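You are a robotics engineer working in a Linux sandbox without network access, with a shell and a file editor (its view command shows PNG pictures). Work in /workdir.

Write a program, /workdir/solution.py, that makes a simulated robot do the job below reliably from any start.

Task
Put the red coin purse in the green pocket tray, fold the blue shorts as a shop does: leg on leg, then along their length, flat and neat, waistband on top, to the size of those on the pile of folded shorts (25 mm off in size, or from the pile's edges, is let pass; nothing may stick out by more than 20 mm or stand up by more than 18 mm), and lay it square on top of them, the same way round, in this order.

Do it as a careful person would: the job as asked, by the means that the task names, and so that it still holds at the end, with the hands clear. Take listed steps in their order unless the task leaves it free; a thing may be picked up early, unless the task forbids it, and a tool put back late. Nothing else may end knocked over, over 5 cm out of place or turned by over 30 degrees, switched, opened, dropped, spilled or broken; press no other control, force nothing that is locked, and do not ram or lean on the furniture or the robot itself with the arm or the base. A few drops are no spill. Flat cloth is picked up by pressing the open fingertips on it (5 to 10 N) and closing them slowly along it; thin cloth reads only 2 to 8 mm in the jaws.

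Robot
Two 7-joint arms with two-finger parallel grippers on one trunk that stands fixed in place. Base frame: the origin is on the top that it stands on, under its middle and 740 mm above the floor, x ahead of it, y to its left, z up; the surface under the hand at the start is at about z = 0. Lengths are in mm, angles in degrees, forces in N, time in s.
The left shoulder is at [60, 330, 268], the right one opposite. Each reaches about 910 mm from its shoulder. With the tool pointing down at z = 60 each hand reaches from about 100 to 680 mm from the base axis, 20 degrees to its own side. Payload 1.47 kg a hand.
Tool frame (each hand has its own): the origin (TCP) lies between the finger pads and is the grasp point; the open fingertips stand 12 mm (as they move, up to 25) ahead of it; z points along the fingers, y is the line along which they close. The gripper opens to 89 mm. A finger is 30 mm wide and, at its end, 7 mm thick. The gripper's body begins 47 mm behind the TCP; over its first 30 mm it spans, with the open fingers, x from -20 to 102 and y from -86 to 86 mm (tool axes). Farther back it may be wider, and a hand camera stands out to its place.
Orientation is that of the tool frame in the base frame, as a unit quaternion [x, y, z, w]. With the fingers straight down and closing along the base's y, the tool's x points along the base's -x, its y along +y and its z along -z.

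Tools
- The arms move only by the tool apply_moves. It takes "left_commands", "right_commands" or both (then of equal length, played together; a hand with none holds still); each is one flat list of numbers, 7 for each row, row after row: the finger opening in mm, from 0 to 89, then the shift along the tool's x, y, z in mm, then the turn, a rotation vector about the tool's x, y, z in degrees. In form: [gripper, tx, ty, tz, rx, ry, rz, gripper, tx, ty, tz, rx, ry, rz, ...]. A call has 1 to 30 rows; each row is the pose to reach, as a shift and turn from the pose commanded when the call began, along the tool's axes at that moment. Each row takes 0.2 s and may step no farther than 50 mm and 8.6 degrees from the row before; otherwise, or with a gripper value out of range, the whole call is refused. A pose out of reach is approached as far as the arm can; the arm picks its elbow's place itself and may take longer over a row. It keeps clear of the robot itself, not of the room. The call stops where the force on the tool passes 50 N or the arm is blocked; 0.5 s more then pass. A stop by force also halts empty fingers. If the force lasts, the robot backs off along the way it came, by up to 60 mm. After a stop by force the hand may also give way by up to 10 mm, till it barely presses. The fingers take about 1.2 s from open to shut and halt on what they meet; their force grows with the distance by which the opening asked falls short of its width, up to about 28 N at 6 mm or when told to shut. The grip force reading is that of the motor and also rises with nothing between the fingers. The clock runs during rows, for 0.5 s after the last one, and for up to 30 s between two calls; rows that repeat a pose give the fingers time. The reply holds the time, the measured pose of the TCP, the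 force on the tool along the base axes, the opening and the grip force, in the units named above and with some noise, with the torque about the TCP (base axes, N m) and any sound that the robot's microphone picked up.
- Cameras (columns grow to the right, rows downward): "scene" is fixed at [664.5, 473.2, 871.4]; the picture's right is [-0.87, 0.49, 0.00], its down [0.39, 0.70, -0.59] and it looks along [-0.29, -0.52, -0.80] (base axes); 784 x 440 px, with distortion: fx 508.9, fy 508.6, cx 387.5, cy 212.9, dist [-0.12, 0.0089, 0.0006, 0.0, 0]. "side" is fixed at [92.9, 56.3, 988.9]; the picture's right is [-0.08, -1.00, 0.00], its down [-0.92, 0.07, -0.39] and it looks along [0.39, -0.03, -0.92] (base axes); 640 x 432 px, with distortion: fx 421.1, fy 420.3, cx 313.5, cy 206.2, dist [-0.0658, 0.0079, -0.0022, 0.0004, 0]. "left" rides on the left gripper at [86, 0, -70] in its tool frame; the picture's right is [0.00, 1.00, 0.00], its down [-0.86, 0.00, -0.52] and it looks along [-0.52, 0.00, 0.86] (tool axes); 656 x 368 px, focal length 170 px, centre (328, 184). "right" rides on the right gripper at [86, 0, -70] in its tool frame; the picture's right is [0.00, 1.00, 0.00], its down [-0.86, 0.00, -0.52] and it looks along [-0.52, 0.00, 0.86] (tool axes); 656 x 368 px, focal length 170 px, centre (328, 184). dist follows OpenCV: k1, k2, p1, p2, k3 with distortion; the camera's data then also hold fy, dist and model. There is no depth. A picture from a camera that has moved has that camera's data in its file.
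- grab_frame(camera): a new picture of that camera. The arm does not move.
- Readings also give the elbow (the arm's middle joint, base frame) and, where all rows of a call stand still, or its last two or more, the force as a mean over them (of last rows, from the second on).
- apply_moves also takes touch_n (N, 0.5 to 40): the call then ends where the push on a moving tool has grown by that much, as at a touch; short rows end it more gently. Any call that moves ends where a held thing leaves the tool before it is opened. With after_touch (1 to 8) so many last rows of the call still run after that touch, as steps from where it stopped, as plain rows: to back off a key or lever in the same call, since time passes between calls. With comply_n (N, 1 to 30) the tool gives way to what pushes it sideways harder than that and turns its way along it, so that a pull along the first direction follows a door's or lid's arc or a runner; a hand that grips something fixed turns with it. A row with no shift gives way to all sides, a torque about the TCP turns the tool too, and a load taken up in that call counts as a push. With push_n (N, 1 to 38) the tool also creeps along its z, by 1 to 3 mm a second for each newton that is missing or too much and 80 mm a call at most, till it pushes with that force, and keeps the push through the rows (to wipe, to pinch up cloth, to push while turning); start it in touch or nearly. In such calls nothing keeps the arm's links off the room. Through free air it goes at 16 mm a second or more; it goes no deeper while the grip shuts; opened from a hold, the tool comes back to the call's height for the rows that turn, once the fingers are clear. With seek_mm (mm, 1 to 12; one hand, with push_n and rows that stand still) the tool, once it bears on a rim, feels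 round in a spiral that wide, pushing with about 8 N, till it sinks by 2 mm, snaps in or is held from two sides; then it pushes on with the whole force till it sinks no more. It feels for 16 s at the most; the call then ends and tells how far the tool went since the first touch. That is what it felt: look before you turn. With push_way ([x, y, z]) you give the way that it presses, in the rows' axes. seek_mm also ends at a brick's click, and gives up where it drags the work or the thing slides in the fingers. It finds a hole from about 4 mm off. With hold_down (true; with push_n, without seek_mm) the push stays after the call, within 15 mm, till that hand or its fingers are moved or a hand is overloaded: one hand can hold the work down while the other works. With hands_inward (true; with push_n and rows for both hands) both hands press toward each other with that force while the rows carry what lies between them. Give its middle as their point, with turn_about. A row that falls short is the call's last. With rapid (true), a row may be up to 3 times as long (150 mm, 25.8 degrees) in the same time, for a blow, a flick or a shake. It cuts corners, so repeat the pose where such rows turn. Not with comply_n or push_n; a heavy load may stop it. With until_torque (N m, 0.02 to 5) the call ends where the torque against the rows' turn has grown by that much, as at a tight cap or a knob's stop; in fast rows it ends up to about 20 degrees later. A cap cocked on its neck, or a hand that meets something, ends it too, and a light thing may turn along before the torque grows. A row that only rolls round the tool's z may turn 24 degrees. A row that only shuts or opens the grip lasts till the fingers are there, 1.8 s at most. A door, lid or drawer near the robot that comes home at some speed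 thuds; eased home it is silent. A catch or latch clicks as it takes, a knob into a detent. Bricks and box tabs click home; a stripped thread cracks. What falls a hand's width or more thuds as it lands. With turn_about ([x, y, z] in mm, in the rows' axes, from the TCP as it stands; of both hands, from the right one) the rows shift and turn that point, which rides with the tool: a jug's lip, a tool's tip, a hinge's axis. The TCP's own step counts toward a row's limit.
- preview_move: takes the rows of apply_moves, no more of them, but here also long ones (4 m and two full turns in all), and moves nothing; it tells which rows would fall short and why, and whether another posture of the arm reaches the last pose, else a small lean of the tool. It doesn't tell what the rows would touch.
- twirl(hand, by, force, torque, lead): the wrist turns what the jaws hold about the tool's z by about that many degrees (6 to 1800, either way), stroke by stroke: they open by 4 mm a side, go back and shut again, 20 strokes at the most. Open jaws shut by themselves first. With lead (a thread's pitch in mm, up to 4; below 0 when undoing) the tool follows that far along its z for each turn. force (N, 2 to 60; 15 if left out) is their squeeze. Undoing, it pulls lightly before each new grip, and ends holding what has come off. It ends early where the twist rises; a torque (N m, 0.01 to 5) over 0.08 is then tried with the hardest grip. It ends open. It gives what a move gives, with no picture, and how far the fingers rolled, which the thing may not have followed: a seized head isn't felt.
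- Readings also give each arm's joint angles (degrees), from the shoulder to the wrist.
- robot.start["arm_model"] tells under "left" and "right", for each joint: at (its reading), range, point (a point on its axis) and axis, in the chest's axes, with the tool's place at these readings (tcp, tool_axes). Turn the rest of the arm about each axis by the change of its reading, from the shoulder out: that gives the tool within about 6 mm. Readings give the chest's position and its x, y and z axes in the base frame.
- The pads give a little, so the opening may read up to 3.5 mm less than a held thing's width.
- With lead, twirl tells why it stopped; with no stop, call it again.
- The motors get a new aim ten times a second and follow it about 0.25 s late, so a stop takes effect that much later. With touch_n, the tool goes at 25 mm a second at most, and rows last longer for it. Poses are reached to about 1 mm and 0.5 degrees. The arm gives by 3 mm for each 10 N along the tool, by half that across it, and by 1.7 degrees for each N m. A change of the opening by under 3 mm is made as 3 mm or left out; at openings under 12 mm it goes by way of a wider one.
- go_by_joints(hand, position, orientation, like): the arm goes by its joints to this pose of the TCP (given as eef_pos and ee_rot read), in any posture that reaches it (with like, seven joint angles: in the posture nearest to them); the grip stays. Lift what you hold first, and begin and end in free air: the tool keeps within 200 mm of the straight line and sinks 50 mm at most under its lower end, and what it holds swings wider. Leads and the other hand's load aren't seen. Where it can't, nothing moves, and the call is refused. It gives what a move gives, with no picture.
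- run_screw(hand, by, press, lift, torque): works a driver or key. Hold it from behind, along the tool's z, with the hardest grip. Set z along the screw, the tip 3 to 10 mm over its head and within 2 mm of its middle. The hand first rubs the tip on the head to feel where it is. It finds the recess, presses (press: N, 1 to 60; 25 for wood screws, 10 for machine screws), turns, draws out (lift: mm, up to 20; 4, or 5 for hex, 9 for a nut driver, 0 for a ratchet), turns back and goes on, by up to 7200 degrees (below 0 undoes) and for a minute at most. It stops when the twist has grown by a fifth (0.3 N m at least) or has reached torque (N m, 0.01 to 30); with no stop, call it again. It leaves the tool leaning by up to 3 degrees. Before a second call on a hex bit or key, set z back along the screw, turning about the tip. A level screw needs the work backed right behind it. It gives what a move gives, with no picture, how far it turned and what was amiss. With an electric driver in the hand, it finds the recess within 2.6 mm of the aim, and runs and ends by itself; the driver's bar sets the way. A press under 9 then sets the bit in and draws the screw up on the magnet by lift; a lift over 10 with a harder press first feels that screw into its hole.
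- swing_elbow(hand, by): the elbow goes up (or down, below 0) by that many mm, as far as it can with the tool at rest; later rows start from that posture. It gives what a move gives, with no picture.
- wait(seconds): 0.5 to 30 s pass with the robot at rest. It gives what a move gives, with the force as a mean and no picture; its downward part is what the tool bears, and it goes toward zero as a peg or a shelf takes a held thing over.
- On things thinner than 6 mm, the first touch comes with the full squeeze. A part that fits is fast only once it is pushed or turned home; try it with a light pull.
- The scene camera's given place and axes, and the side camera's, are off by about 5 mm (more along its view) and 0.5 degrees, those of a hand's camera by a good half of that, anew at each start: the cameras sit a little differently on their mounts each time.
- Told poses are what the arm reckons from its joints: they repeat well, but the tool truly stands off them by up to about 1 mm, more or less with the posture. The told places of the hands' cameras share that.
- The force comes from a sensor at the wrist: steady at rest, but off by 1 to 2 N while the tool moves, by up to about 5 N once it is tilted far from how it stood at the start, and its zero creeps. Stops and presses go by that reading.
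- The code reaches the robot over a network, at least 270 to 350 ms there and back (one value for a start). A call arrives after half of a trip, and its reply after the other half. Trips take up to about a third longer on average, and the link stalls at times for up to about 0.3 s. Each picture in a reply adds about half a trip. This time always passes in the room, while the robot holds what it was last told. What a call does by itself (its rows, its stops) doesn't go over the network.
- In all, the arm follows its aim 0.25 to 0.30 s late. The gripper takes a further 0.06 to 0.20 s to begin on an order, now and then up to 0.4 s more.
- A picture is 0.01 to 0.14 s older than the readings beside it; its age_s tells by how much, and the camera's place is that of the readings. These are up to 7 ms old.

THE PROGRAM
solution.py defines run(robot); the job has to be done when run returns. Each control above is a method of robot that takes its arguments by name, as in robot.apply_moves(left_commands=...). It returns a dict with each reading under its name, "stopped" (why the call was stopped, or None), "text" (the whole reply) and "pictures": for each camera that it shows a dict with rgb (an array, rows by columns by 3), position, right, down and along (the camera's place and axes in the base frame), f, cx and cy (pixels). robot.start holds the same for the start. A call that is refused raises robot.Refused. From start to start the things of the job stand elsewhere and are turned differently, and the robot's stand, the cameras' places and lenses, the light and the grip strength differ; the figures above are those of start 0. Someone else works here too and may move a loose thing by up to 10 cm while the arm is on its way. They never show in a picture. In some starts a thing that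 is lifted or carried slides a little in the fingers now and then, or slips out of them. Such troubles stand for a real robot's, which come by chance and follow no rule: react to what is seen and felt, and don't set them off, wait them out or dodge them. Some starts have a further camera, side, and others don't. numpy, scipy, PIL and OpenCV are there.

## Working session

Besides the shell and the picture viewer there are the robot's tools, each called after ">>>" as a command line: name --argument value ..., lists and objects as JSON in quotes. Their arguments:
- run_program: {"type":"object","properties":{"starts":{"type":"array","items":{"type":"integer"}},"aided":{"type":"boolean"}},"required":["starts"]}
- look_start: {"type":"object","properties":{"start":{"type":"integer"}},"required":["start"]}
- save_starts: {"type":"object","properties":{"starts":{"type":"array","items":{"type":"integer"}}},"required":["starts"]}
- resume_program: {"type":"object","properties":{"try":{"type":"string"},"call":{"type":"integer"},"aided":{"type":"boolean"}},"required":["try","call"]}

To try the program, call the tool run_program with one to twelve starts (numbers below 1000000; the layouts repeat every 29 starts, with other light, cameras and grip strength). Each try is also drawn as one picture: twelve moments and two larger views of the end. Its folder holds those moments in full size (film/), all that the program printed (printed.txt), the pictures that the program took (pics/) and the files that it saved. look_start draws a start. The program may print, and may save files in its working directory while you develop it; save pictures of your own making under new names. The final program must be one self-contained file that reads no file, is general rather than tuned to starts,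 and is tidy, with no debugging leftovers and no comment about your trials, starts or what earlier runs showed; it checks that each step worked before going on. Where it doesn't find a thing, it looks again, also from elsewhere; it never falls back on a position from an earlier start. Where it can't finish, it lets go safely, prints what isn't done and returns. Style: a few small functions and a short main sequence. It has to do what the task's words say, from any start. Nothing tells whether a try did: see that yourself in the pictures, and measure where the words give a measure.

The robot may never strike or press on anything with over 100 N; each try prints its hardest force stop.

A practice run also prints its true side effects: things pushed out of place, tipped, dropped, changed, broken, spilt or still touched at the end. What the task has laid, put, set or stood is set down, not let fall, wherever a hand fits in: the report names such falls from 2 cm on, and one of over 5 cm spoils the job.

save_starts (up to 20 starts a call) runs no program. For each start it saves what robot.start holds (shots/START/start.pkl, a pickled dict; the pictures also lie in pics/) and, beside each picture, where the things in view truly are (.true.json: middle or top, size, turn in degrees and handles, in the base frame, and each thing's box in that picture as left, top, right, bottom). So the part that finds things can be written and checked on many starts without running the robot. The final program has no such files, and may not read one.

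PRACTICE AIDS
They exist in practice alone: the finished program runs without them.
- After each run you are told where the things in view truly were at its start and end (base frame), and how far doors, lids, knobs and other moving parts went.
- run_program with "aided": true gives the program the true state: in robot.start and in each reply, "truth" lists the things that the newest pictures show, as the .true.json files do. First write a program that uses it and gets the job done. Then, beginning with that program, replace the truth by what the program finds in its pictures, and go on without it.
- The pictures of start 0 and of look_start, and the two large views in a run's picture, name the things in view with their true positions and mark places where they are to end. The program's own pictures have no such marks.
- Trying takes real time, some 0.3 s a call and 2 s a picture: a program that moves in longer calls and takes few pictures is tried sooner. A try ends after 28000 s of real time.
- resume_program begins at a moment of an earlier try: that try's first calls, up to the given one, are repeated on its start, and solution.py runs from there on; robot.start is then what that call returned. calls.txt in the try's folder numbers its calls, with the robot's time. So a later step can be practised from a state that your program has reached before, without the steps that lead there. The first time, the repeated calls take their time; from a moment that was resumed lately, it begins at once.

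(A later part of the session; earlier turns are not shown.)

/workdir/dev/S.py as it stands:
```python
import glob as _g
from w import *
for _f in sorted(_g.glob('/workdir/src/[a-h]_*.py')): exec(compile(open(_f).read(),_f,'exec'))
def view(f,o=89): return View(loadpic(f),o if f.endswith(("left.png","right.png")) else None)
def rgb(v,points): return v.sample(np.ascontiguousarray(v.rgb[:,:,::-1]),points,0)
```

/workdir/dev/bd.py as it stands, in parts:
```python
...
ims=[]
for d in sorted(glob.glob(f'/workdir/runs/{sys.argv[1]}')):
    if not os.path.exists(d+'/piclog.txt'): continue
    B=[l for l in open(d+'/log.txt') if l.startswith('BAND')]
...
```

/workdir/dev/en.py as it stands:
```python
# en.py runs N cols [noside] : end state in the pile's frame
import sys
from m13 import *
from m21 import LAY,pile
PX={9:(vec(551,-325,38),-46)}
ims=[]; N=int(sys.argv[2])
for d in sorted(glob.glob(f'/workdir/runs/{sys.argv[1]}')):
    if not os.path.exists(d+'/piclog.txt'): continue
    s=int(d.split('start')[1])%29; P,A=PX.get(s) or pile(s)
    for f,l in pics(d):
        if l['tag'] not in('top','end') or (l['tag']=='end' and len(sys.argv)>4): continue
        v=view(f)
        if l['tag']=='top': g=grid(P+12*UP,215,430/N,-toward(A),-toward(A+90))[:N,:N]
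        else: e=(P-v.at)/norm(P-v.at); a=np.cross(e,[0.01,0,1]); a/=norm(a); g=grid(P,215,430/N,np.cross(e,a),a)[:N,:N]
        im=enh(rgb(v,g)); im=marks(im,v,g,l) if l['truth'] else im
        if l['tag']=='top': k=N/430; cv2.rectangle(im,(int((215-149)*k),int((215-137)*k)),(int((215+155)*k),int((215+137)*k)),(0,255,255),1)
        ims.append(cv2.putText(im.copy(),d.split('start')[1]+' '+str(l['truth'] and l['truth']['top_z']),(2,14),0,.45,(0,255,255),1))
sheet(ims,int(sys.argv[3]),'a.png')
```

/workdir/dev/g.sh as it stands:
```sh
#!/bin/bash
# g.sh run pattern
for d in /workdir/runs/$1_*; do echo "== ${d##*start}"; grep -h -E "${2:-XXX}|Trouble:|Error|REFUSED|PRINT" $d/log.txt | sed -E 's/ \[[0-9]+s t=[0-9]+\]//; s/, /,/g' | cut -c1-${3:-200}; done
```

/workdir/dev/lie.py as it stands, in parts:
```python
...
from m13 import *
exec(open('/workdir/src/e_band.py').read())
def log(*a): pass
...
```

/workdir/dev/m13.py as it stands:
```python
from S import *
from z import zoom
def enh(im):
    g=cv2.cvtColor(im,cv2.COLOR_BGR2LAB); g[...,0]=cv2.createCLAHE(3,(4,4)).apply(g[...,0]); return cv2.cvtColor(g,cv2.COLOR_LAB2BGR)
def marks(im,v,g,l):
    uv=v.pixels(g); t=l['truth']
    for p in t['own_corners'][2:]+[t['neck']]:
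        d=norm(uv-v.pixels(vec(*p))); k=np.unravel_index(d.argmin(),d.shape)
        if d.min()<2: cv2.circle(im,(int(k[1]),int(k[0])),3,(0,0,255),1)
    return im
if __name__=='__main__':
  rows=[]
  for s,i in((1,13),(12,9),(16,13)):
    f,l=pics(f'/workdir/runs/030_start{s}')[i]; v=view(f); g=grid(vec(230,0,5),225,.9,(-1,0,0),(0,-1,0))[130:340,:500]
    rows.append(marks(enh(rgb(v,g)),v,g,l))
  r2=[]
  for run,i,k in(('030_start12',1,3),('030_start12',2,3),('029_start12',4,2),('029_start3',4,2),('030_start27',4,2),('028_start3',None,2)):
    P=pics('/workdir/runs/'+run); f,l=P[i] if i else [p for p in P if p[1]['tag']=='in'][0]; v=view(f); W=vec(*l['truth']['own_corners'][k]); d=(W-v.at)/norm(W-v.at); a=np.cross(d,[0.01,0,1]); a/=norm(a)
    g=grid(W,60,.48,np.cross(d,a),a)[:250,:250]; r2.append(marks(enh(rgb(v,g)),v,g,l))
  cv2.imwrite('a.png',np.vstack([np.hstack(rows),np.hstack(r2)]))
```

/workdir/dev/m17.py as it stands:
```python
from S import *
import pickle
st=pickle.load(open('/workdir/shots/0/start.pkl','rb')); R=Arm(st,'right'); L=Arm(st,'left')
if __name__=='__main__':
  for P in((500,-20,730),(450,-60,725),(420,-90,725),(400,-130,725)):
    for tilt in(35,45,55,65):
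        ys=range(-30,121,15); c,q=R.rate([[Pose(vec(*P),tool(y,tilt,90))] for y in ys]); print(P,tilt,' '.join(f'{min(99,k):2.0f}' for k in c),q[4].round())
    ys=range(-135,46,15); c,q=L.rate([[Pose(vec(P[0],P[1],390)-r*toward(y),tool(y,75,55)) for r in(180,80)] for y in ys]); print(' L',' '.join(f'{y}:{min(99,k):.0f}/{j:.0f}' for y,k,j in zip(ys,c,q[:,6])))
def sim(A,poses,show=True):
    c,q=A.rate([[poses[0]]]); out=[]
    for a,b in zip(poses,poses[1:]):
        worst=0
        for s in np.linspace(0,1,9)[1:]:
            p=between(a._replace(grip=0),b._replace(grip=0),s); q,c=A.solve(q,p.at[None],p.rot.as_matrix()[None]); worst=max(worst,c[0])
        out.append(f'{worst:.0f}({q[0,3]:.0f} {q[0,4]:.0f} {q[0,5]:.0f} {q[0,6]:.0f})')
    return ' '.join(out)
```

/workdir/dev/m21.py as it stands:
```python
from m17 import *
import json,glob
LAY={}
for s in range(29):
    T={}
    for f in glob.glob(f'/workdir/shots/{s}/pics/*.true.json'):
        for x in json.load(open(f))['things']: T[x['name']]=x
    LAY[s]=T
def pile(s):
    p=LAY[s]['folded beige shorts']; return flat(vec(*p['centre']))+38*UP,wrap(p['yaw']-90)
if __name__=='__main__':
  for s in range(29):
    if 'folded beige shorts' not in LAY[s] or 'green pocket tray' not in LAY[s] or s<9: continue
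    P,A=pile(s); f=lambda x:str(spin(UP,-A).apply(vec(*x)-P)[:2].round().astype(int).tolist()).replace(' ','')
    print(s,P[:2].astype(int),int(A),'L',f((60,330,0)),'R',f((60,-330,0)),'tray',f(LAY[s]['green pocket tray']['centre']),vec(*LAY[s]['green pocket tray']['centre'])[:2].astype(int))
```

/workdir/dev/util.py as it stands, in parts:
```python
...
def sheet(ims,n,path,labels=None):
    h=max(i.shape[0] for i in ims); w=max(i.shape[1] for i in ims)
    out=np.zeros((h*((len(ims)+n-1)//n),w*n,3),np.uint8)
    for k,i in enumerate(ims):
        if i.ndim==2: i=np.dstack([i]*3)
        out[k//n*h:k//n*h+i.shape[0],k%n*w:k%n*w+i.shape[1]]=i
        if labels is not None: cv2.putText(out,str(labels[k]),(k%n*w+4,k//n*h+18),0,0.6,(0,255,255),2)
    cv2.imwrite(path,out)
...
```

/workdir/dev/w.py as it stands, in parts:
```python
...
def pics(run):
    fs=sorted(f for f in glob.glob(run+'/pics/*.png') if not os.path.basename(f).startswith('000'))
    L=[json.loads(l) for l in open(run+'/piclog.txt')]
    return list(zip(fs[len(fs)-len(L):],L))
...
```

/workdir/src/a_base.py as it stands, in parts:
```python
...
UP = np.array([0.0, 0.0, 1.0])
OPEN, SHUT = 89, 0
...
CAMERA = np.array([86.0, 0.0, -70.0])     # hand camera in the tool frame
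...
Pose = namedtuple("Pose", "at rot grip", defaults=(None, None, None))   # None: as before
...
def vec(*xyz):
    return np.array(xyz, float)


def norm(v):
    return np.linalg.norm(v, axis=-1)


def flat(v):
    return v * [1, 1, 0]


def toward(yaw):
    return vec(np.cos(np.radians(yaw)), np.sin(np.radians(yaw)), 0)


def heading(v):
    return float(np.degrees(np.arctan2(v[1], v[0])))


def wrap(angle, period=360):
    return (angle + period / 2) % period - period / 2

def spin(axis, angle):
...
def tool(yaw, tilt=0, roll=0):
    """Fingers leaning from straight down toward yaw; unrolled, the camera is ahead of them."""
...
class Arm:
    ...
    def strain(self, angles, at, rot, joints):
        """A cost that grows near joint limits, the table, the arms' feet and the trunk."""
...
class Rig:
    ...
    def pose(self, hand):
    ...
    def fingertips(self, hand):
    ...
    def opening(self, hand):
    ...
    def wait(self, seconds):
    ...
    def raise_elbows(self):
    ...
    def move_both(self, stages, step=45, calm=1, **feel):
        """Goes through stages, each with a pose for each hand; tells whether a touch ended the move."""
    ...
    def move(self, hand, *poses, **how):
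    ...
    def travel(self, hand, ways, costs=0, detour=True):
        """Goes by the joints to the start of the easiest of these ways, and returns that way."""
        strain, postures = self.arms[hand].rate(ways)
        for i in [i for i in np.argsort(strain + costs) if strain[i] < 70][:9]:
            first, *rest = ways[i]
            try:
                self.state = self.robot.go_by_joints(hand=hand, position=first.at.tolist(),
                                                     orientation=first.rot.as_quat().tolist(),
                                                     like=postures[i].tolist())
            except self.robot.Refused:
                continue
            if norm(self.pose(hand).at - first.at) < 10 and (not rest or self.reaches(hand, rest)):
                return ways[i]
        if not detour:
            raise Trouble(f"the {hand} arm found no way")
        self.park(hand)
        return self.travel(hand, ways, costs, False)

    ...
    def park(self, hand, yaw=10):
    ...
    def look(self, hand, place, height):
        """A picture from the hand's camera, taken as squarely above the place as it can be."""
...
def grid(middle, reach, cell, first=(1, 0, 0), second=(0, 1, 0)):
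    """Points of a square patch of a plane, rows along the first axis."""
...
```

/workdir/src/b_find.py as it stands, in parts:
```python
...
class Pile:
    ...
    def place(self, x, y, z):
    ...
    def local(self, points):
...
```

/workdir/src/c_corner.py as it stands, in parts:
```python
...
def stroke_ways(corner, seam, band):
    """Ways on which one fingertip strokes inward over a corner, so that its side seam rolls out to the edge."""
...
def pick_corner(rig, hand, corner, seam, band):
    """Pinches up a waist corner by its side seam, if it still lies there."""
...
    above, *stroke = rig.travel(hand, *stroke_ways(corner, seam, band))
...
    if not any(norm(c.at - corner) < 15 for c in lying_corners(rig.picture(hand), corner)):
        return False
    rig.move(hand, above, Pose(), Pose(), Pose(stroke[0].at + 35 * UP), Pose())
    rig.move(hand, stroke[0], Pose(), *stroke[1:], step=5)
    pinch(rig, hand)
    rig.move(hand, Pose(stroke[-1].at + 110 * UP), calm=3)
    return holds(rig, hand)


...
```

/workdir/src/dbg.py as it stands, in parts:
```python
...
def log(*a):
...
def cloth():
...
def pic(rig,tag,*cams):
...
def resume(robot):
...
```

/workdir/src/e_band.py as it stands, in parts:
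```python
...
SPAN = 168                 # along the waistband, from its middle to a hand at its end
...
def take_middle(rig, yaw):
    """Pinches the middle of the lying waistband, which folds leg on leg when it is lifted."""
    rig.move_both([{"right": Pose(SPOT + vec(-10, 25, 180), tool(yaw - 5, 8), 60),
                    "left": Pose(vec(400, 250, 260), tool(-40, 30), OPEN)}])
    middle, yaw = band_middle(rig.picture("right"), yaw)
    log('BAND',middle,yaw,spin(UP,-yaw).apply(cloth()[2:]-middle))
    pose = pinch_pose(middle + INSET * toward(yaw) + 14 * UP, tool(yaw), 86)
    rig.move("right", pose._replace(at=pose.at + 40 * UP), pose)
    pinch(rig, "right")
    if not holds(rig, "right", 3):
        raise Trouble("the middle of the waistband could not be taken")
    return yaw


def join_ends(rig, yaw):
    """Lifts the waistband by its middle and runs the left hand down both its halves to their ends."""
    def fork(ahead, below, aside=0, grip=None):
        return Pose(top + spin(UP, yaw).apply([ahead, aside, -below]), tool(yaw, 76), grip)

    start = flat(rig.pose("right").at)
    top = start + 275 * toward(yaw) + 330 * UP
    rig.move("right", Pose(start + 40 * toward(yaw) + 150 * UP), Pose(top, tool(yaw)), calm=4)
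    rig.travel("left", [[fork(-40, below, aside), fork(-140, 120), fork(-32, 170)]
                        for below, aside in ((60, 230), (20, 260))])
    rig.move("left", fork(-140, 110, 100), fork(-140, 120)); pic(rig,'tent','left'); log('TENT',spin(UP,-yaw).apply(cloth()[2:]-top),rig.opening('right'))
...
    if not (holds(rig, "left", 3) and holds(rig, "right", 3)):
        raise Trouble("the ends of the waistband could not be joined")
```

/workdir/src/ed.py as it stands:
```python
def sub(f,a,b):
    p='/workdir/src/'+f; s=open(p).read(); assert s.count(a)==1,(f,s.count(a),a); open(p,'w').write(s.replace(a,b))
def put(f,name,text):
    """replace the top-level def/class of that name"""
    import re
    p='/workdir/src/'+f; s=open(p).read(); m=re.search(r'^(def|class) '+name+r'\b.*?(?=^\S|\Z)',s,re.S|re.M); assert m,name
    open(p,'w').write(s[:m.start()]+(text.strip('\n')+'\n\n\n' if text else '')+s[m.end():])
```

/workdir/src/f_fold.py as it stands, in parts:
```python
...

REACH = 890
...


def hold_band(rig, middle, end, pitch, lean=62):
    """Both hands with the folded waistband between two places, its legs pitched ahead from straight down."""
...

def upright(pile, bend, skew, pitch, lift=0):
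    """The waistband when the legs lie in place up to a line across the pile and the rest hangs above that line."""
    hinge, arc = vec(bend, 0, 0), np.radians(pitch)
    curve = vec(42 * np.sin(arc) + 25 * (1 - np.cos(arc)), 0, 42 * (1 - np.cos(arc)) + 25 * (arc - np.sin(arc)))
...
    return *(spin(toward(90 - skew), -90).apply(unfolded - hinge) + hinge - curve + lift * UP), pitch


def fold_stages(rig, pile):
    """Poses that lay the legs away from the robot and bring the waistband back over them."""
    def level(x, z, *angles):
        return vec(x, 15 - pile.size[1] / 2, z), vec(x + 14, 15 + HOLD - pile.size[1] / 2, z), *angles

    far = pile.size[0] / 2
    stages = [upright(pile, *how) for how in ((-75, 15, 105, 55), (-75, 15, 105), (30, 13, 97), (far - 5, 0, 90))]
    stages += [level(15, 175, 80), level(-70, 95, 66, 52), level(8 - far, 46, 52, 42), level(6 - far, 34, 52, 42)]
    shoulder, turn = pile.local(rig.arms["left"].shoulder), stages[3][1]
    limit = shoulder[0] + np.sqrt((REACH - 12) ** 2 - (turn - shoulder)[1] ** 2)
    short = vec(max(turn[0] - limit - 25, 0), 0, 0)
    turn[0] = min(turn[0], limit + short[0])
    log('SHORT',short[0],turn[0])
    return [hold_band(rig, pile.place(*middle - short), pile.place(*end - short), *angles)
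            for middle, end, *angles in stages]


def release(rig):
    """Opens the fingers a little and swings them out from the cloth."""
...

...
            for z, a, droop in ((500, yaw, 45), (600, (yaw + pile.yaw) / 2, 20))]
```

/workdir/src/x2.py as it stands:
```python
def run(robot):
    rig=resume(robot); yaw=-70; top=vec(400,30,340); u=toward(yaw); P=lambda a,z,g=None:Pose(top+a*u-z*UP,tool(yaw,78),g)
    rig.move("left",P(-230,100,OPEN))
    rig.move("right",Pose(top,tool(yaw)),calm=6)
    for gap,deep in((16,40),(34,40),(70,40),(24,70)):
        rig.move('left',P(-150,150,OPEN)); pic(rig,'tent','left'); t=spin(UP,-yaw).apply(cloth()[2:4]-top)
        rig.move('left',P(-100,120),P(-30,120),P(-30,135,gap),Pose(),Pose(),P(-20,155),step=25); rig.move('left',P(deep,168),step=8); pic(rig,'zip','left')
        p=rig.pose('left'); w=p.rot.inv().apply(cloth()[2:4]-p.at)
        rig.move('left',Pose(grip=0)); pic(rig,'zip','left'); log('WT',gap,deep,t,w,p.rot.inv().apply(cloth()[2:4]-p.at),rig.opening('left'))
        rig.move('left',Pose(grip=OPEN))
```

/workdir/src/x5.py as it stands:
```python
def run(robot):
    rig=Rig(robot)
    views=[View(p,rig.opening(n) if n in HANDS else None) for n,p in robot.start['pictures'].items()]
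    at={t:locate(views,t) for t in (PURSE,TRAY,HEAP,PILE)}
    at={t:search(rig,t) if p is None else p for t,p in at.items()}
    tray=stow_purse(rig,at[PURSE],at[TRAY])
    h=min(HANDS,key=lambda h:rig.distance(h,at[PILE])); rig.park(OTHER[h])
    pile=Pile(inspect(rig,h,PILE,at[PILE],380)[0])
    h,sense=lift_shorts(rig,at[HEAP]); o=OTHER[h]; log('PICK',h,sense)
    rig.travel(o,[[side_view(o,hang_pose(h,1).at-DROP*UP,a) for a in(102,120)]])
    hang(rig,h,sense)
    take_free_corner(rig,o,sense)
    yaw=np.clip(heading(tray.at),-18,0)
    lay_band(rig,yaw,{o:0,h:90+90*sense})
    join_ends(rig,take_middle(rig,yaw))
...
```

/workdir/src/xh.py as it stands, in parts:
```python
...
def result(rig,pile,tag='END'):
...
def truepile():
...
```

View /workdir/dev/a.png

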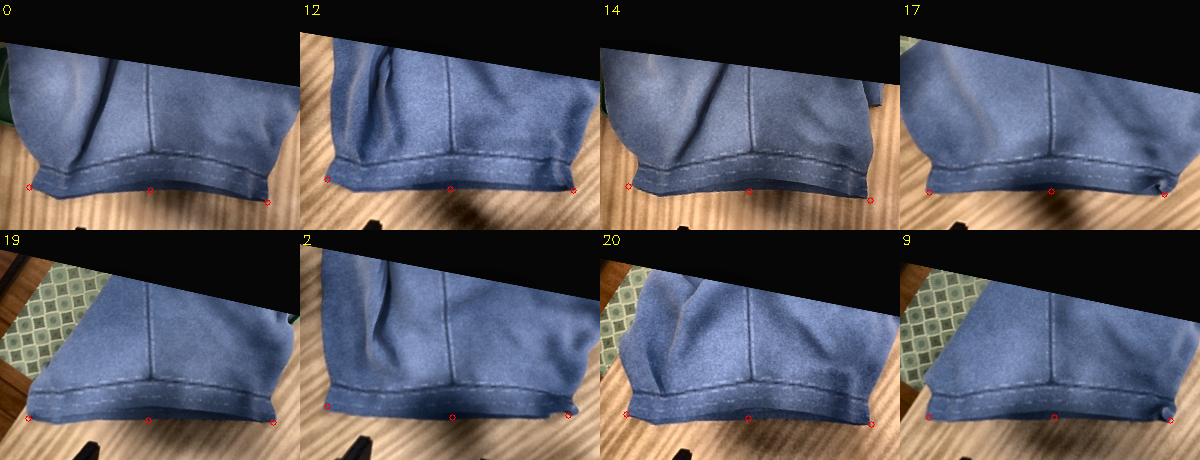

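```bash
cd /workdir/src; cat > /tmp/e.py <<'E'
import sys; sys.path.insert(0,'/workdir/src')
from ed import *
sub('a_base.py','if strain[i] < 70][:6]','if strain[i] < 70][:9]')
sub('c_corner.py','''    above, *stroke = rig.travel(hand, *stroke_ways(corner, seam, band))
''','''    rig.move(hand, Pose(grip=16))
    above, *stroke = rig.travel(hand, *stroke_ways(corner, seam, band))
    rig.move(hand, Pose(grip=80))
''')
sub('e_band.py','tool(yaw + 6), 86','tool(yaw), 86')
sub('e_band.py','fork(-42, 170)','fork(-32, 170)')
sub('e_band.py','fork(-40, 120), fork(-40, 120, grip=18)','fork(-31, 120), fork(-31, 120, grip=18)')
sub('e_band.py','fork(-43, SPAN)','fork(-33, SPAN)')
sub('f_fold.py','REACH = 890\n','REACH = 890\nHOLD = 154                 # between the hands, along the folded waistband\n')
put('f_fold.py','upright','''
def upright(pile, bend, skew, pitch, lift=0):
    """The waistband when the legs lie in place up to a line across the pile and the rest hangs above that line."""
    hinge, arc = vec(bend, 0, 0), np.radians(pitch)
    curve = vec(42 * np.sin(arc) + 25 * (1 - np.cos(arc)), 0, 42 * (1 - np.cos(arc)) + 25 * (arc - np.sin(arc)))
    unfolded = vec(1.5 * pile.size[0] + 30, 15 - pile.size[1] / 2, 0) + [[0, 0, 0], [0, HOLD, 0]]
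    return *(spin(toward(90 - skew), -90).apply(unfolded - hinge) + hinge - curve + lift * UP), pitch
''')
sub('f_fold.py','def fold_stages(rig, pile, span):','def fold_stages(rig, pile):')
sub('f_fold.py','vec(x, -pile.size[1] / 2, z), vec(x + 12, span - pile.size[1] / 2, z)','vec(x, 15 - pile.size[1] / 2, z), vec(x + 14, 15 + HOLD - pile.size[1] / 2, z)')
sub('f_fold.py','upright(pile, span, *how)','upright(pile, *how)')
put('f_fold.py','stretch_band','''
def lift_stages(rig, pile):
    """From where the ends were joined to where the shorts hang free."""
    yaw, middle = heading(rig.pose("right").rot.apply([1, 0, 0])), vec(450, -40, 0)
    return [hold_band(rig, middle + z * UP, middle + z * UP + spin(toward(a), -droop).apply(HOLD * toward(a + 90)), 105)
            for z, a, droop in ((500, yaw, 45), (600, (yaw + pile.yaw) / 2, 20))]
''')
E
python3 /tmp/e.py
cat >> xh.py <<'E'
def rezip(rig):
    r=rig.pose('right'); top=r.at; yaw=heading(r.rot.apply([1,0,0]))
    fork=lambda ahead,below,grip=None: Pose(top+spin(UP,yaw).apply([ahead,0,-below]),tool(yaw,76),grip)
    rig.move("left", fork(-31, 120), fork(-31, 120, grip=18), Pose()); rig.move("left", fork(-33, SPAN), Pose(grip=SHUT), step=10)
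def dofold(rig,pile):
    pic(rig,'zip','left'); p=rig.pose('left'); log('WTOOL',rig.robot.n,p.rot.inv().apply(cloth()[2:]-p.at),rig.opening('left'))
    st=fold_stages(rig,pile); rig.move_both(lift_stages(rig,pile)+st[:1],calm=6); rig.raise_elbows(); rig.wait(2)
    pic(rig,'hang','scene'); result(rig,pile,'HANG')
    rig.move_both(st[1:4],step=25,calm=3); rig.raise_elbows(); pic(rig,'turn','scene'); result(rig,pile,'TURN')
    rig.move_both(st[4:],step=25); release(rig); log('N',rig.robot.n)
def profile(rig,pile):
    for a in (0,80):
        rots=[tool(pile.yaw+a+d,t,180) for d in(0,20,-20) for t in(75,60)]
        try: rig.travel('right',[[Pose(pile.at+30*UP-235*toward(heading(r.apply(UP)))-r.apply(CAMERA),r)] for r in rots],[0,1,5,6,5,6],False); pic(rig,'prof','right')
        except Trouble: pass
def finish(rig,pile):
    rig.park('left'); rig.robot.tag='top'; rig.look('right',pile.at,330); pic(rig,'end','scene'); result(rig,pile)
E
python3 - <<'E'
s=open('/workdir/src/x5.py').read(); i=s.index("; pic(rig,'zip'"); open('/workdir/src/x5.py','w').write(s[:i]+"\n    dofold(rig,pile); finish(rig,pile)\n")
E
cat > x7.py <<'E'
def run(robot):
    rig=resume(robot); pic(rig,'x','scene'); pile=truepile(); rezip(rig); dofold(rig,pile); finish(rig,pile); rig.move('right',Pose(grip=0)); profile(rig,pile)
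    rig.park('right')
    for u,v in ((115,-115),(115,-60),(115,-5),(115,50),(115,95),(50,-130),(-20,-130),(-95,-130)):
        p=pile.place(u,v,75); rot=tool(pile.yaw+45,15)
        rig.travel('right',[[Pose(p,rot)]]) if v==-115 else rig.move('right',Pose(rig.pose('right').at+45*UP),Pose(p,rot))
        rig.move('right',Pose(p-60*UP),step=5,touch_n=10); z=pile.local(rig.fingertips('right'))[2]; pic(rig,'x','scene'); log('PAT',u,v,z,TRUTH['blue shorts']['top_z'])
    rig.move('right',Pose(rig.pose('right').at+100*UP)); finish(rig,pile); profile(rig,pile)
E
./mk x7.py; grep -E "left tent" ../runs/081_start{12,0}/log.txt | cut -c1-60
cat > ../dev/pr.py <<'E'
import sys
from m13 import *
from m21 import LAY,pile
ims=[]
for d in sorted(glob.glob(f'/workdir/runs/{sys.argv[1]}')):
    s=int(d.split('start')[1])%29; P,A=pile(s)
    for f,l in pics(d):
        if l['tag']!='prof': continue
        v=view(f); e=flat(P-v.at); e/=norm(e); a=np.cross(e,UP)
        g=grid(P+20*UP,300,1,-UP,a)[230:370,:600]; im=enh(rgb(v,g)).copy()
        ims.append(cv2.putText(im,f"{wrap(heading(e)-A):.0f} z{v.at[2]:.0f} top{l['truth'] and l['truth']['top_z']}",(2,14),0,.45,(0,255,255),1))
sheet(ims,2,'b.png')
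E
```

```text
../runs/081_start12/log.txt:#67   pic17 left tent [[499,-212
../runs/081_start0/log.txt:#68   pic17 left tent [[496,-165,
```

>>> resume_program --try "081_start12" --call 66 --aided true

```text
start 12: the program ran to its end; ended at 250 s after 57 calls; force stops 0; side effects: none; picture: runs/083_start12/film.png
truly, at the start (base frame, mm): red coin purse middle [381.0, -217.0, 10.0], turned 143.0 degrees; din dish top [463.0, -66.0, 4.0], turned 125.0 degrees; blue shorts middle [375.0, -540.0, 34.0], its own corners (two of the hem, then the upper outer ends) [[389.0, -584.0, 1.0], [496.0, -511.0, 1.0], [442.0, -422.0, 5.0], [302.0, -475.0, 2.0]], the middle of its top edge [429.0, -484.0, 1.0], 18% lying open; green pocket tray middle [463.0, -66.0, 11.0], turned 125.0 degrees; folded beige shorts middle [666.0, -202.0, 30.0], turned 48.0 degrees; folded grey shorts middle [688.0, -206.0, 14.0], turned 46.0 degrees; linen board middle [670.0, -201.0, 3.0], turned 47.0 degrees
truly, at the end (base frame, mm): red coin purse middle [463.0, -63.0, 14.0], turned -146.0 degrees; din dish top [463.0, -65.0, 4.0], turned 125.0 degrees; blue shorts middle [677.0, -195.0, 52.0], its own corners (two of the hem, then the upper outer ends) [[725.0, -49.0, 27.0], [776.0, -86.0, 21.0], [585.0, -93.0, 54.0], [590.0, -91.0, 41.0]], the middle of its top edge [468.0, -233.0, 50.0], 30% lying open; folded beige shorts middle [666.0, -202.0, 30.0], turned 48.0 degrees; folded grey shorts middle [688.0, -206.0, 14.0], turned 46.0 degrees; linen board middle [671.0, -201.0, 3.0], turned 47.0 degrees; green pocket tray middle [463.0, -65.0, 11.0], turned 125.0 degrees
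```

```bash
cd /workdir/dev; ./g.sh 083 "^(WTOOL|HANG|END|PAT|N )" 170; python3 en.py '083_*' 300 4; python3 pr.py '083_*'; python3 -c "
import cv2,numpy as np
cv2.imwrite('a.png',np.vstack([cv2.imread('a.png'),cv2.imread('b.png')]))"
```

```text
== 12
WTOOL 4 [[-23,-3,-14],[-27,5,-13],[164,-4,-42]] 7.5
HANG [[-109,158,102],[6,162,57],[-117,151,468],[-117,156,458],[-139,-1,525]] box [-147,-10] [15,202] top 563.0
N 15
END [[-59,155,-11],[5,162,-17],[-145,25,14],[-140,30,1],[-129,-155,10]] box [-129,-155] [144,162] top 92.0
PAT 115 -115 3.04 92.0
PAT 115 -60 6.61 93.0
PAT 115 -5 8.24 92.0
PAT 115 50 10.34 91.0
PAT 115 95 7.46 90.0
PAT 50 -130 3.0 90.0
PAT -20 -130 3.62 90.0
PAT -95 -130 9.86 90.0
END [[-59,156,-11],[4,163,-17],[-133,30,16],[-131,35,3],[-126,-153,12]] box [-126,-153] [149,162] top 90.0
```

View /workdir/dev/a.png

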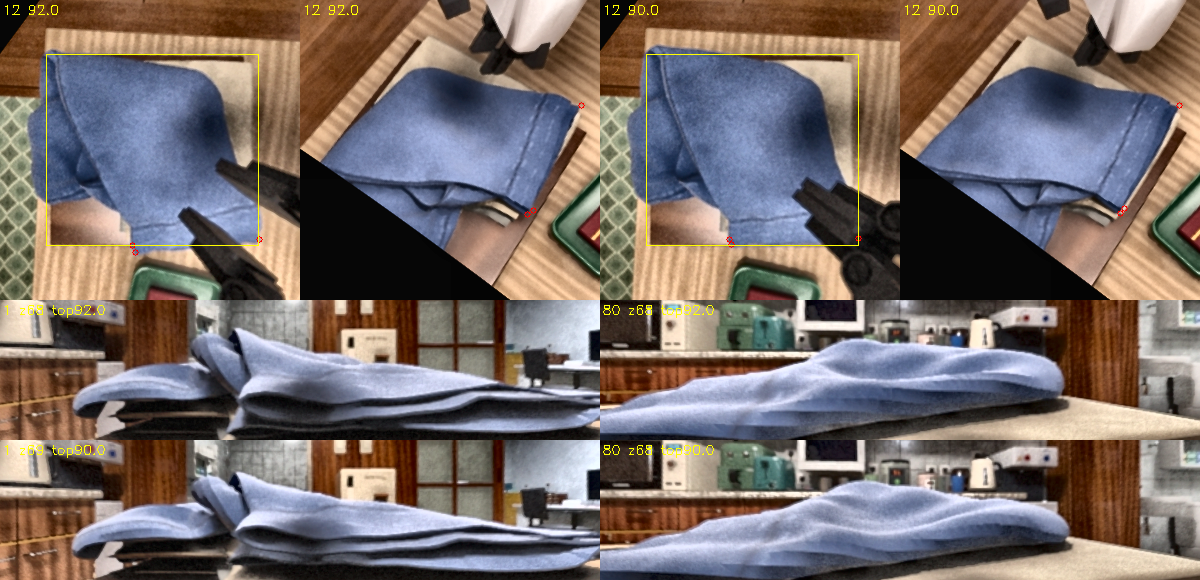

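```bash
cd /workdir/src; cat > /tmp/e.py <<'E'
import sys; sys.path.insert(0,'/workdir/src')
from ed import *
sub('f_fold.py','((-75, 15, 105, 55), (-75, 15, 105), (30, 13, 97), (far - 5, 0, 90))','LAYS')
E
python3 /tmp/e.py
cat > x7.py <<'E'
def run(robot):
    rig=resume(robot); pic(rig,'x','scene'); pile=truepile(); rezip(rig); dofold(rig,pile); finish(rig,pile); profile(rig,pile)
E
cat > ../dev/fo.py <<'E'
# fo.py runs N : hang, turn, top, end, profiles in one row per run
import sys
from m13 import *
from m21 import LAY,pile
PX={9:(vec(551,-325,38),-46)}
rows=[]; N=int(sys.argv[2])
for d in sorted(glob.glob(f'/workdir/runs/{sys.argv[1]}')):
    if not os.path.exists(d+'/piclog.txt'): continue
    s=int(d.split('start')[1])%29; P,A=PX.get(s) or pile(s); ims=[]; pr=[]
    for f,l in pics(d):
        t=l['tag']
        if t not in('hang','turn','top','prof'): continue
        v=view(f)
        if t=='prof':
            e=flat(P-v.at); e/=norm(e); g=grid(P+25*UP,280,560/(2*N),-UP,np.cross(e,UP))[N-N//4:N+N//4,:2*N]; pr.append(enh(rgb(v,g))); continue
        if t=='top': g=grid(P+12*UP,215,430/N,-toward(A),-toward(A+90))[:N,:N]
        else:
            W,r=(P+230*UP-60*toward(A),290) if t=='hang' else (P+70*UP,240)
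            e=(W-v.at)/norm(W-v.at); a=np.cross(e,[0.01,0,1]); a/=norm(a); g=grid(W,r,2*r/N,np.cross(e,a),a)[:N,:N]
        im=enh(rgb(v,g)); im=marks(im,v,g,l) if l['truth'] else im
        if t=='top': k=N/430; cv2.rectangle(im,(int((215-149)*k),int((215-137)*k)),(int((215+155)*k),int((215+137)*k)),(0,255,255),1)
        ims.append(cv2.putText(im.copy(),d[-11:].replace('_start',':').strip('/')+' '+str(l['truth'] and l['truth']['top_z']),(2,14),0,.45,(0,255,255),1))
    Z=lambda h,w:np.zeros((h,w,3),np.uint8)
    rows.append(np.hstack((ims+[Z(N,N)]*3)[:3]+[np.vstack((pr+[Z(N//2,2*N)]*2)[:2])]))
cv2.imwrite('a.png',np.vstack(rows))
E
./v 'LAYS=((-150,7,105,-40),(-100,7,105,-25),(70,7,100,75),(132,0,90))' x7.py
```

```text
(no output)
```

>>> resume_program --try "081_start12" --call 66 --aided true

```text
start 12: the program ran to its end; ended at 187 s after 23 calls; force stops 0; side effects: none; picture: runs/084_start12/film.png
truly, at the start (base frame, mm): red coin purse middle [381.0, -217.0, 10.0], turned 143.0 degrees; din dish top [463.0, -66.0, 4.0], turned 125.0 degrees; blue shorts middle [375.0, -540.0, 34.0], its own corners (two of the hem, then the upper outer ends) [[389.0, -584.0, 1.0], [496.0, -511.0, 1.0], [442.0, -422.0, 5.0], [302.0, -475.0, 2.0]], the middle of its top edge [429.0, -484.0, 1.0], 18% lying open; green pocket tray middle [463.0, -66.0, 11.0], turned 125.0 degrees; folded beige shorts middle [666.0, -202.0, 30.0], turned 48.0 degrees; folded grey shorts middle [688.0, -206.0, 14.0], turned 46.0 degrees; linen board middle [670.0, -201.0, 3.0], turned 47.0 degrees
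truly, at the end (base frame, mm): red coin purse middle [463.0, -63.0, 14.0], turned -146.0 degrees; din dish top [463.0, -65.0, 4.0], turned 125.0 degrees; blue shorts middle [672.0, -216.0, 54.0], its own corners (two of the hem, then the upper outer ends) [[714.0, -136.0, 40.0], [787.0, -118.0, 40.0], [588.0, -96.0, 56.0], [594.0, -95.0, 41.0]], the middle of its top edge [463.0, -230.0, 47.0], 29% lying open; folded beige shorts middle [666.0, -202.0, 30.0], turned 48.0 degrees; folded grey shorts middle [688.0, -206.0, 14.0], turned 46.0 degrees; linen board middle [670.0, -201.0, 3.0], turned 47.0 degrees; green pocket tray middle [463.0, -65.0, 11.0], turned 125.0 degrees
```

```bash
cd /workdir/src; ./v 'LAYS=((-75,7,105,55),(-75,7,105),(30,7,97),(132,0,90))' x7.py
```

```text
(no output)
```

>>> resume_program --try "081_start12" --call 66 --aided true

```text
start 12: the program ran to its end; ended at 186 s after 23 calls; force stops 0; side effects: none; picture: runs/085_start12/film.png
truly, at the start (base frame, mm): red coin purse middle [381.0, -217.0, 10.0], turned 143.0 degrees; din dish top [463.0, -66.0, 4.0], turned 125.0 degrees; blue shorts middle [375.0, -540.0, 34.0], its own corners (two of the hem, then the upper outer ends) [[389.0, -584.0, 1.0], [496.0, -511.0, 1.0], [442.0, -422.0, 5.0], [302.0, -475.0, 2.0]], the middle of its top edge [429.0, -484.0, 1.0], 18% lying open; green pocket tray middle [463.0, -66.0, 11.0], turned 125.0 degrees; folded beige shorts middle [666.0, -202.0, 30.0], turned 48.0 degrees; folded grey shorts middle [688.0, -206.0, 14.0], turned 46.0 degrees; linen board middle [670.0, -201.0, 3.0], turned 47.0 degrees
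truly, at the end (base frame, mm): red coin purse middle [463.0, -63.0, 14.0], turned -146.0 degrees; din dish top [463.0, -65.0, 4.0], turned 125.0 degrees; blue shorts middle [660.0, -204.0, 56.0], its own corners (two of the hem, then the upper outer ends) [[670.0, -93.0, 39.0], [747.0, -94.0, 40.0], [584.0, -94.0, 56.0], [590.0, -93.0, 42.0]], the middle of its top edge [464.0, -231.0, 48.0], 28% lying open; folded beige shorts middle [666.0, -202.0, 30.0], turned 48.0 degrees; folded grey shorts middle [688.0, -206.0, 14.0], turned 46.0 degrees; linen board middle [670.0, -201.0, 3.0], turned 47.0 degrees; green pocket tray middle [463.0, -65.0, 11.0], turned 125.0 degrees
```

```bash
cd /workdir/dev; ./g.sh '08[45]' "^(HANG|TURN|END)" 170; python3 fo.py '08[345]_*' 240
```

```text
== 12
HANG [[-217,105,102],[-99,148,56],[-219,99,464],[-218,106,455],[-227,-67,497]] box [-252,-67] [-97,167] top 536.0
TURN [[-10,81,2],[33,146,2],[61,39,256],[60,47,249],[67,-141,261]] box [-24,-131] [190,161] top 299.0
END [[-8,84,2],[34,146,2],[-129,30,18],[-125,34,3],[-132,-154,9]] box [-132,-154] [168,124] top 109.0
== 12
HANG [[-142,97,122],[-25,138,75],[-143,91,483],[-142,97,475],[-153,-75,518]] box [-177,-77] [-23,157] top 557.0
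TURN [[-69,86,1],[-12,136,2],[60,38,256],[60,45,249],[67,-142,260]] box [-77,-134] [147,125] top 299.0
END [[-70,87,1],[-12,137,2],[-133,28,18],[-129,33,4],[-131,-154,10]] box [-131,-154] [137,159] top 101.0
```

View /workdir/dev/a.png

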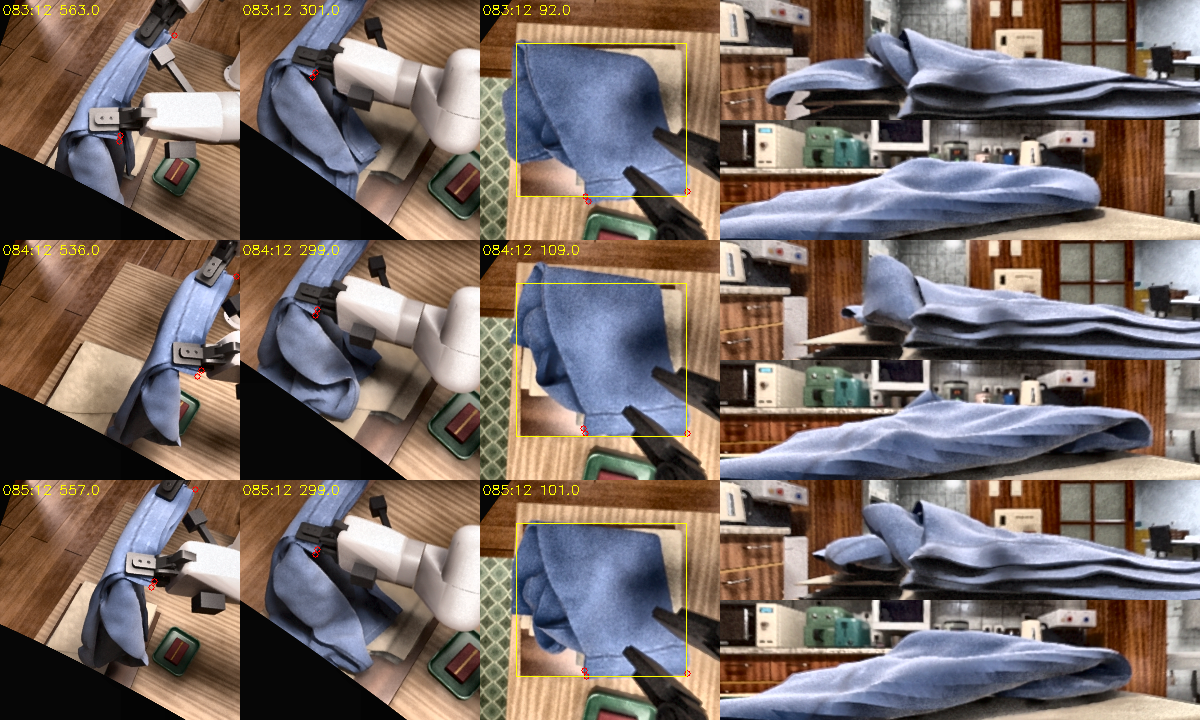

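```bash
cd /workdir/dev; python3 - <<'E'
import subprocess,cv2,numpy as np
r=[]
for s in ('081_start12','081_start2','081_start20','081_start19','067_start12','067_start14'):
    subprocess.run(['python3','fo.py',s,'200']); r.append(cv2.imread('a.png')[:,:400])
cv2.imwrite('a.png',np.vstack([np.hstack(r[:3]),np.hstack(r[3:])]))
E
grep -E "dofold L" ../runs/083_start12/log.txt | cut -c1-190;  grep -E "(stretch_band|run) L" ../runs/081_start12/log.txt | cut -c1-190
```

```text
#5 [278s t=150] dofold L(685 -37 511) o=7.5 F(-13 -4 -1) q(30 13 0 87 -131 18 63) R(575 -140 555) o=6.0 F(12 5 -2) q(-9 -16 24 100 13 47 77) 
#10 [317s t=160] dofold L(743 -238 287) o=7.2 F(-8 -9 -2) q(39 63 3 41 -136 19 46) R(644 -376 296) o=6.0 F(7 9 -0) q(-5 3 -13 120 81 48 -21) 
#14 [343s t=167] dofold L(596 -122 69) o=7.5 F(-8 -10 1) q(46 42 -7 94 -129 13 40) R(498 -255 75) o=6.0 F(8 9 -0) q(8 5 0 146 123 20 -53) 
#71 [689s t=154] stretch_band L(672 -42 518) o=7.2 F(-6 -3 -1) q(28 12 4 89 -131 19 62) R(560 -147 560) o=7.5 F(5 3 -2) q(-9 -19 22 102 15 48 76) 
#74 [717s t=159] stretch_band L(679 -35 516) o=7.2 F(-3 -1 -1) q(28 12 4 88 -129 19 60) stopped in row 10 (left hand): the force on the tool changed by as much as was asked; the commanded 
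#76 [758s t=164] run L(730 -246 295) o=6.8 F(-2 -2 -1) q(38 60 8 46 -141 23 46) R(634 -390 293) o=7.5 F(1 2 -1) q(-1 2 -19 121 80 50 -22) 
#80 [805s t=171] run L(586 -123 66) o=6.8 F(-2 -2 0) q(42 41 -2 96 -129 16 37) R(486 -261 71) o=7.5 F(2 2 0) q(12 3 -5 148 121 20 -52) 
```

View /workdir/dev/a.png

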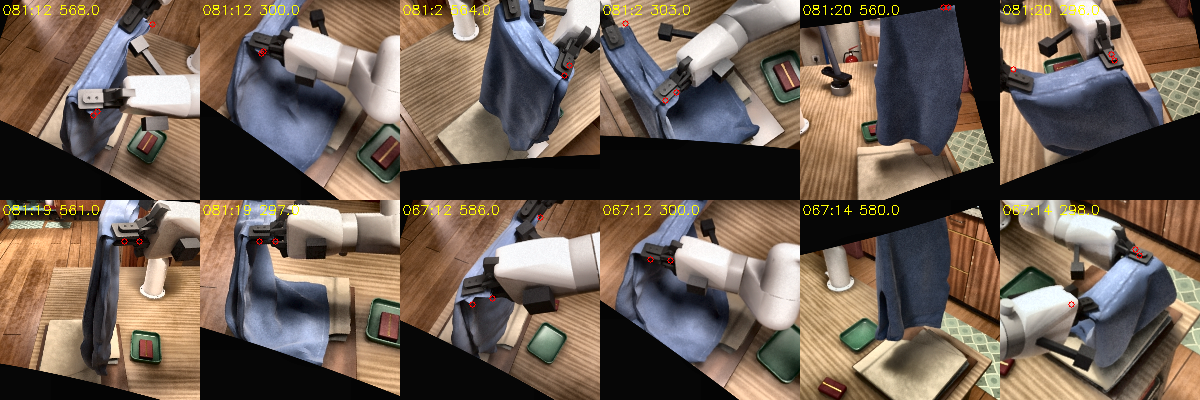

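```bash
cd /workdir/dev; python3 - <<'E'
import subprocess,cv2,numpy as np
r=[]
for s,t in (('081_start12','tent'),('081_start12','zip'),('083_start12','zip')):
    subprocess.run(['python3','st.py',s,t,'330','1']); r.append(cv2.imread('a.png'))
cv2.imwrite('a.png',np.hstack(r))
E
grep -E "rezip" ../runs/083_start12/log.txt | cut -c1-100;  grep -E "join_ends L" ../runs/081_start12/log.txt | cut -c1-100
```

```text
#2 [245s t=141] rezip L(498 6 206) o=16.4 F(-1 -0 -0) q(38 6 14 138 -118 56 146) 
#3 [255s t=144] rezip L(498 6 161) o=7.5 F(0 0 5) q(38 13 14 138 -122 61 153) 
#66 [565s t=136] join_ends L(392 14 209) o=88.8 F(-1 -0 0) q(46 -6 21 151 -103 62 146) 
#68 [596s t=141] join_ends L(489 6 210) o=17.9 F(-1 -0 -0) q(38 4 14 139 -116 56 145) 
#69 [644s t=148] join_ends L(488 7 164) o=7.2 F(0 0 4) q(39 11 15 139 -120 61 152) 
```

View /workdir/dev/a.png

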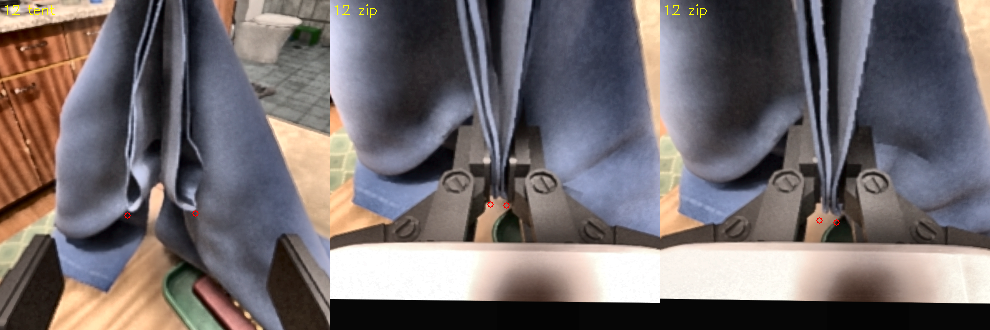

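```bash
cd /workdir/src; ./v 'HOLD=143; LAYS=((-75,15,105,55),(-75,15,105),(30,13,97),(132,0,90))' x7.py
```

```text
(no output)
```

>>> resume_program --try "081_start12" --call 66 --aided true

```text
start 12: the program ran to its end; ended at 186 s after 23 calls; force stops 0; side effects: none; picture: runs/086_start12/film.png
truly, at the start (base frame, mm): red coin purse middle [381.0, -217.0, 10.0], turned 143.0 degrees; din dish top [463.0, -66.0, 4.0], turned 125.0 degrees; blue shorts middle [375.0, -540.0, 34.0], its own corners (two of the hem, then the upper outer ends) [[389.0, -584.0, 1.0], [496.0, -511.0, 1.0], [442.0, -422.0, 5.0], [302.0, -475.0, 2.0]], the middle of its top edge [429.0, -484.0, 1.0], 18% lying open; green pocket tray middle [463.0, -66.0, 11.0], turned 125.0 degrees; folded beige shorts middle [666.0, -202.0, 30.0], turned 48.0 degrees; folded grey shorts middle [688.0, -206.0, 14.0], turned 46.0 degrees; linen board middle [670.0, -201.0, 3.0], turned 47.0 degrees
truly, at the end (base frame, mm): red coin purse middle [463.0, -63.0, 14.0], turned -146.0 degrees; din dish top [463.0, -65.0, 4.0], turned 125.0 degrees; blue shorts middle [662.0, -198.0, 54.0], its own corners (two of the hem, then the upper outer ends) [[709.0, -58.0, 36.0], [775.0, -90.0, 29.0], [563.0, -95.0, 53.0], [571.0, -93.0, 35.0]], the middle of its top edge [459.0, -240.0, 48.0], 30% lying open; folded beige shorts middle [666.0, -202.0, 30.0], turned 48.0 degrees; folded grey shorts middle [688.0, -206.0, 14.0], turned 46.0 degrees; linen board middle [670.0, -201.0, 3.0], turned 47.0 degrees; green pocket tray middle [463.0, -65.0, 11.0], turned 125.0 degrees
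```

```bash
cd /workdir/src; ./v 'HOLD=146; LAYS=((-75,21,105,55),(-75,21,105),(30,17,97),(132,0,90))' x7.py
```

```text
(no output)
```

>>> resume_program --try "081_start12" --call 66 --aided true

```text
start 12: the program ran to its end; ended at 186 s after 23 calls; force stops 0; side effects: none; picture: runs/087_start12/film.png
truly, at the start (base frame, mm): red coin purse middle [381.0, -217.0, 10.0], turned 143.0 degrees; din dish top [463.0, -66.0, 4.0], turned 125.0 degrees; blue shorts middle [375.0, -540.0, 34.0], its own corners (two of the hem, then the upper outer ends) [[389.0, -584.0, 1.0], [496.0, -511.0, 1.0], [442.0, -422.0, 5.0], [302.0, -475.0, 2.0]], the middle of its top edge [429.0, -484.0, 1.0], 18% lying open; green pocket tray middle [463.0, -66.0, 11.0], turned 125.0 degrees; folded beige shorts middle [666.0, -202.0, 30.0], turned 48.0 degrees; folded grey shorts middle [688.0, -206.0, 14.0], turned 46.0 degrees; linen board middle [670.0, -201.0, 3.0], turned 47.0 degrees
truly, at the end (base frame, mm): red coin purse middle [463.0, -63.0, 14.0], turned -146.0 degrees; din dish top [463.0, -65.0, 4.0], turned 125.0 degrees; blue shorts middle [678.0, -183.0, 51.0], its own corners (two of the hem, then the upper outer ends) [[757.0, -53.0, 15.0], [794.0, -85.0, 7.0], [557.0, -94.0, 51.0], [570.0, -89.0, 32.0]], the middle of its top edge [460.0, -239.0, 50.0], 30% lying open; folded beige shorts middle [666.0, -202.0, 30.0], turned 48.0 degrees; folded grey shorts middle [688.0, -206.0, 14.0], turned 46.0 degrees; linen board middle [670.0, -201.0, 3.0], turned 47.0 degrees; green pocket tray middle [463.0, -65.0, 11.0], turned 125.0 degrees
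```

```bash
cd /workdir/dev; ./g.sh '08[67]' "^(HANG|TURN|END)" 170; grep -h -o -E "dofold L.{38}" ../runs/08[67]*/log.txt;  python3 fo.py '08[67]_*' 240
```

```text
== 12
HANG [[-111,152,103],[2,157,56],[-120,145,470],[-120,150,461],[-137,1,525]] box [-155,-11] [11,192] top 563.0
TURN [[-65,138,-2],[6,159,-8],[62,33,254],[61,42,247],[69,-144,261]] box [-67,-147] [158,154] top 299.0
END [[-64,139,-2],[6,159,-9],[-148,14,15],[-144,20,-3],[-128,-164,10]] box [-128,-164] [138,154] top 98.0
== 12
HANG [[-78,194,82],[32,174,37],[-88,190,452],[-88,194,443],[-105,48,527]] box [-117,37] [44,239] top 565.0
TURN [[-33,174,-22],[17,176,-30],[65,39,251],[65,46,244],[67,-142,266]] box [-70,-138] [152,187] top 304.0
END [[-32,175,-23],[17,176,-31],[-153,10,13],[-147,23,-6],[-128,-162,12]] box [-128,-162] [131,190] top 95.0
dofold L(679 -39 513) o=7.5 F(-9 -3 -1) q(31 1
dofold L(734 -245 289) o=7.5 F(-4 -4 -1) q(40 
dofold L(590 -130 69) o=7.5 F(-4 -4 1) q(46 42
dofold L(734 -27 496) o=7.5 F(-14 0 -2) q(28 2
dofold L(741 -243 287) o=7.2 F(-4 -4 -1) q(40 
dofold L(592 -125 67) o=7.5 F(-3 -3 1) q(49 42
```

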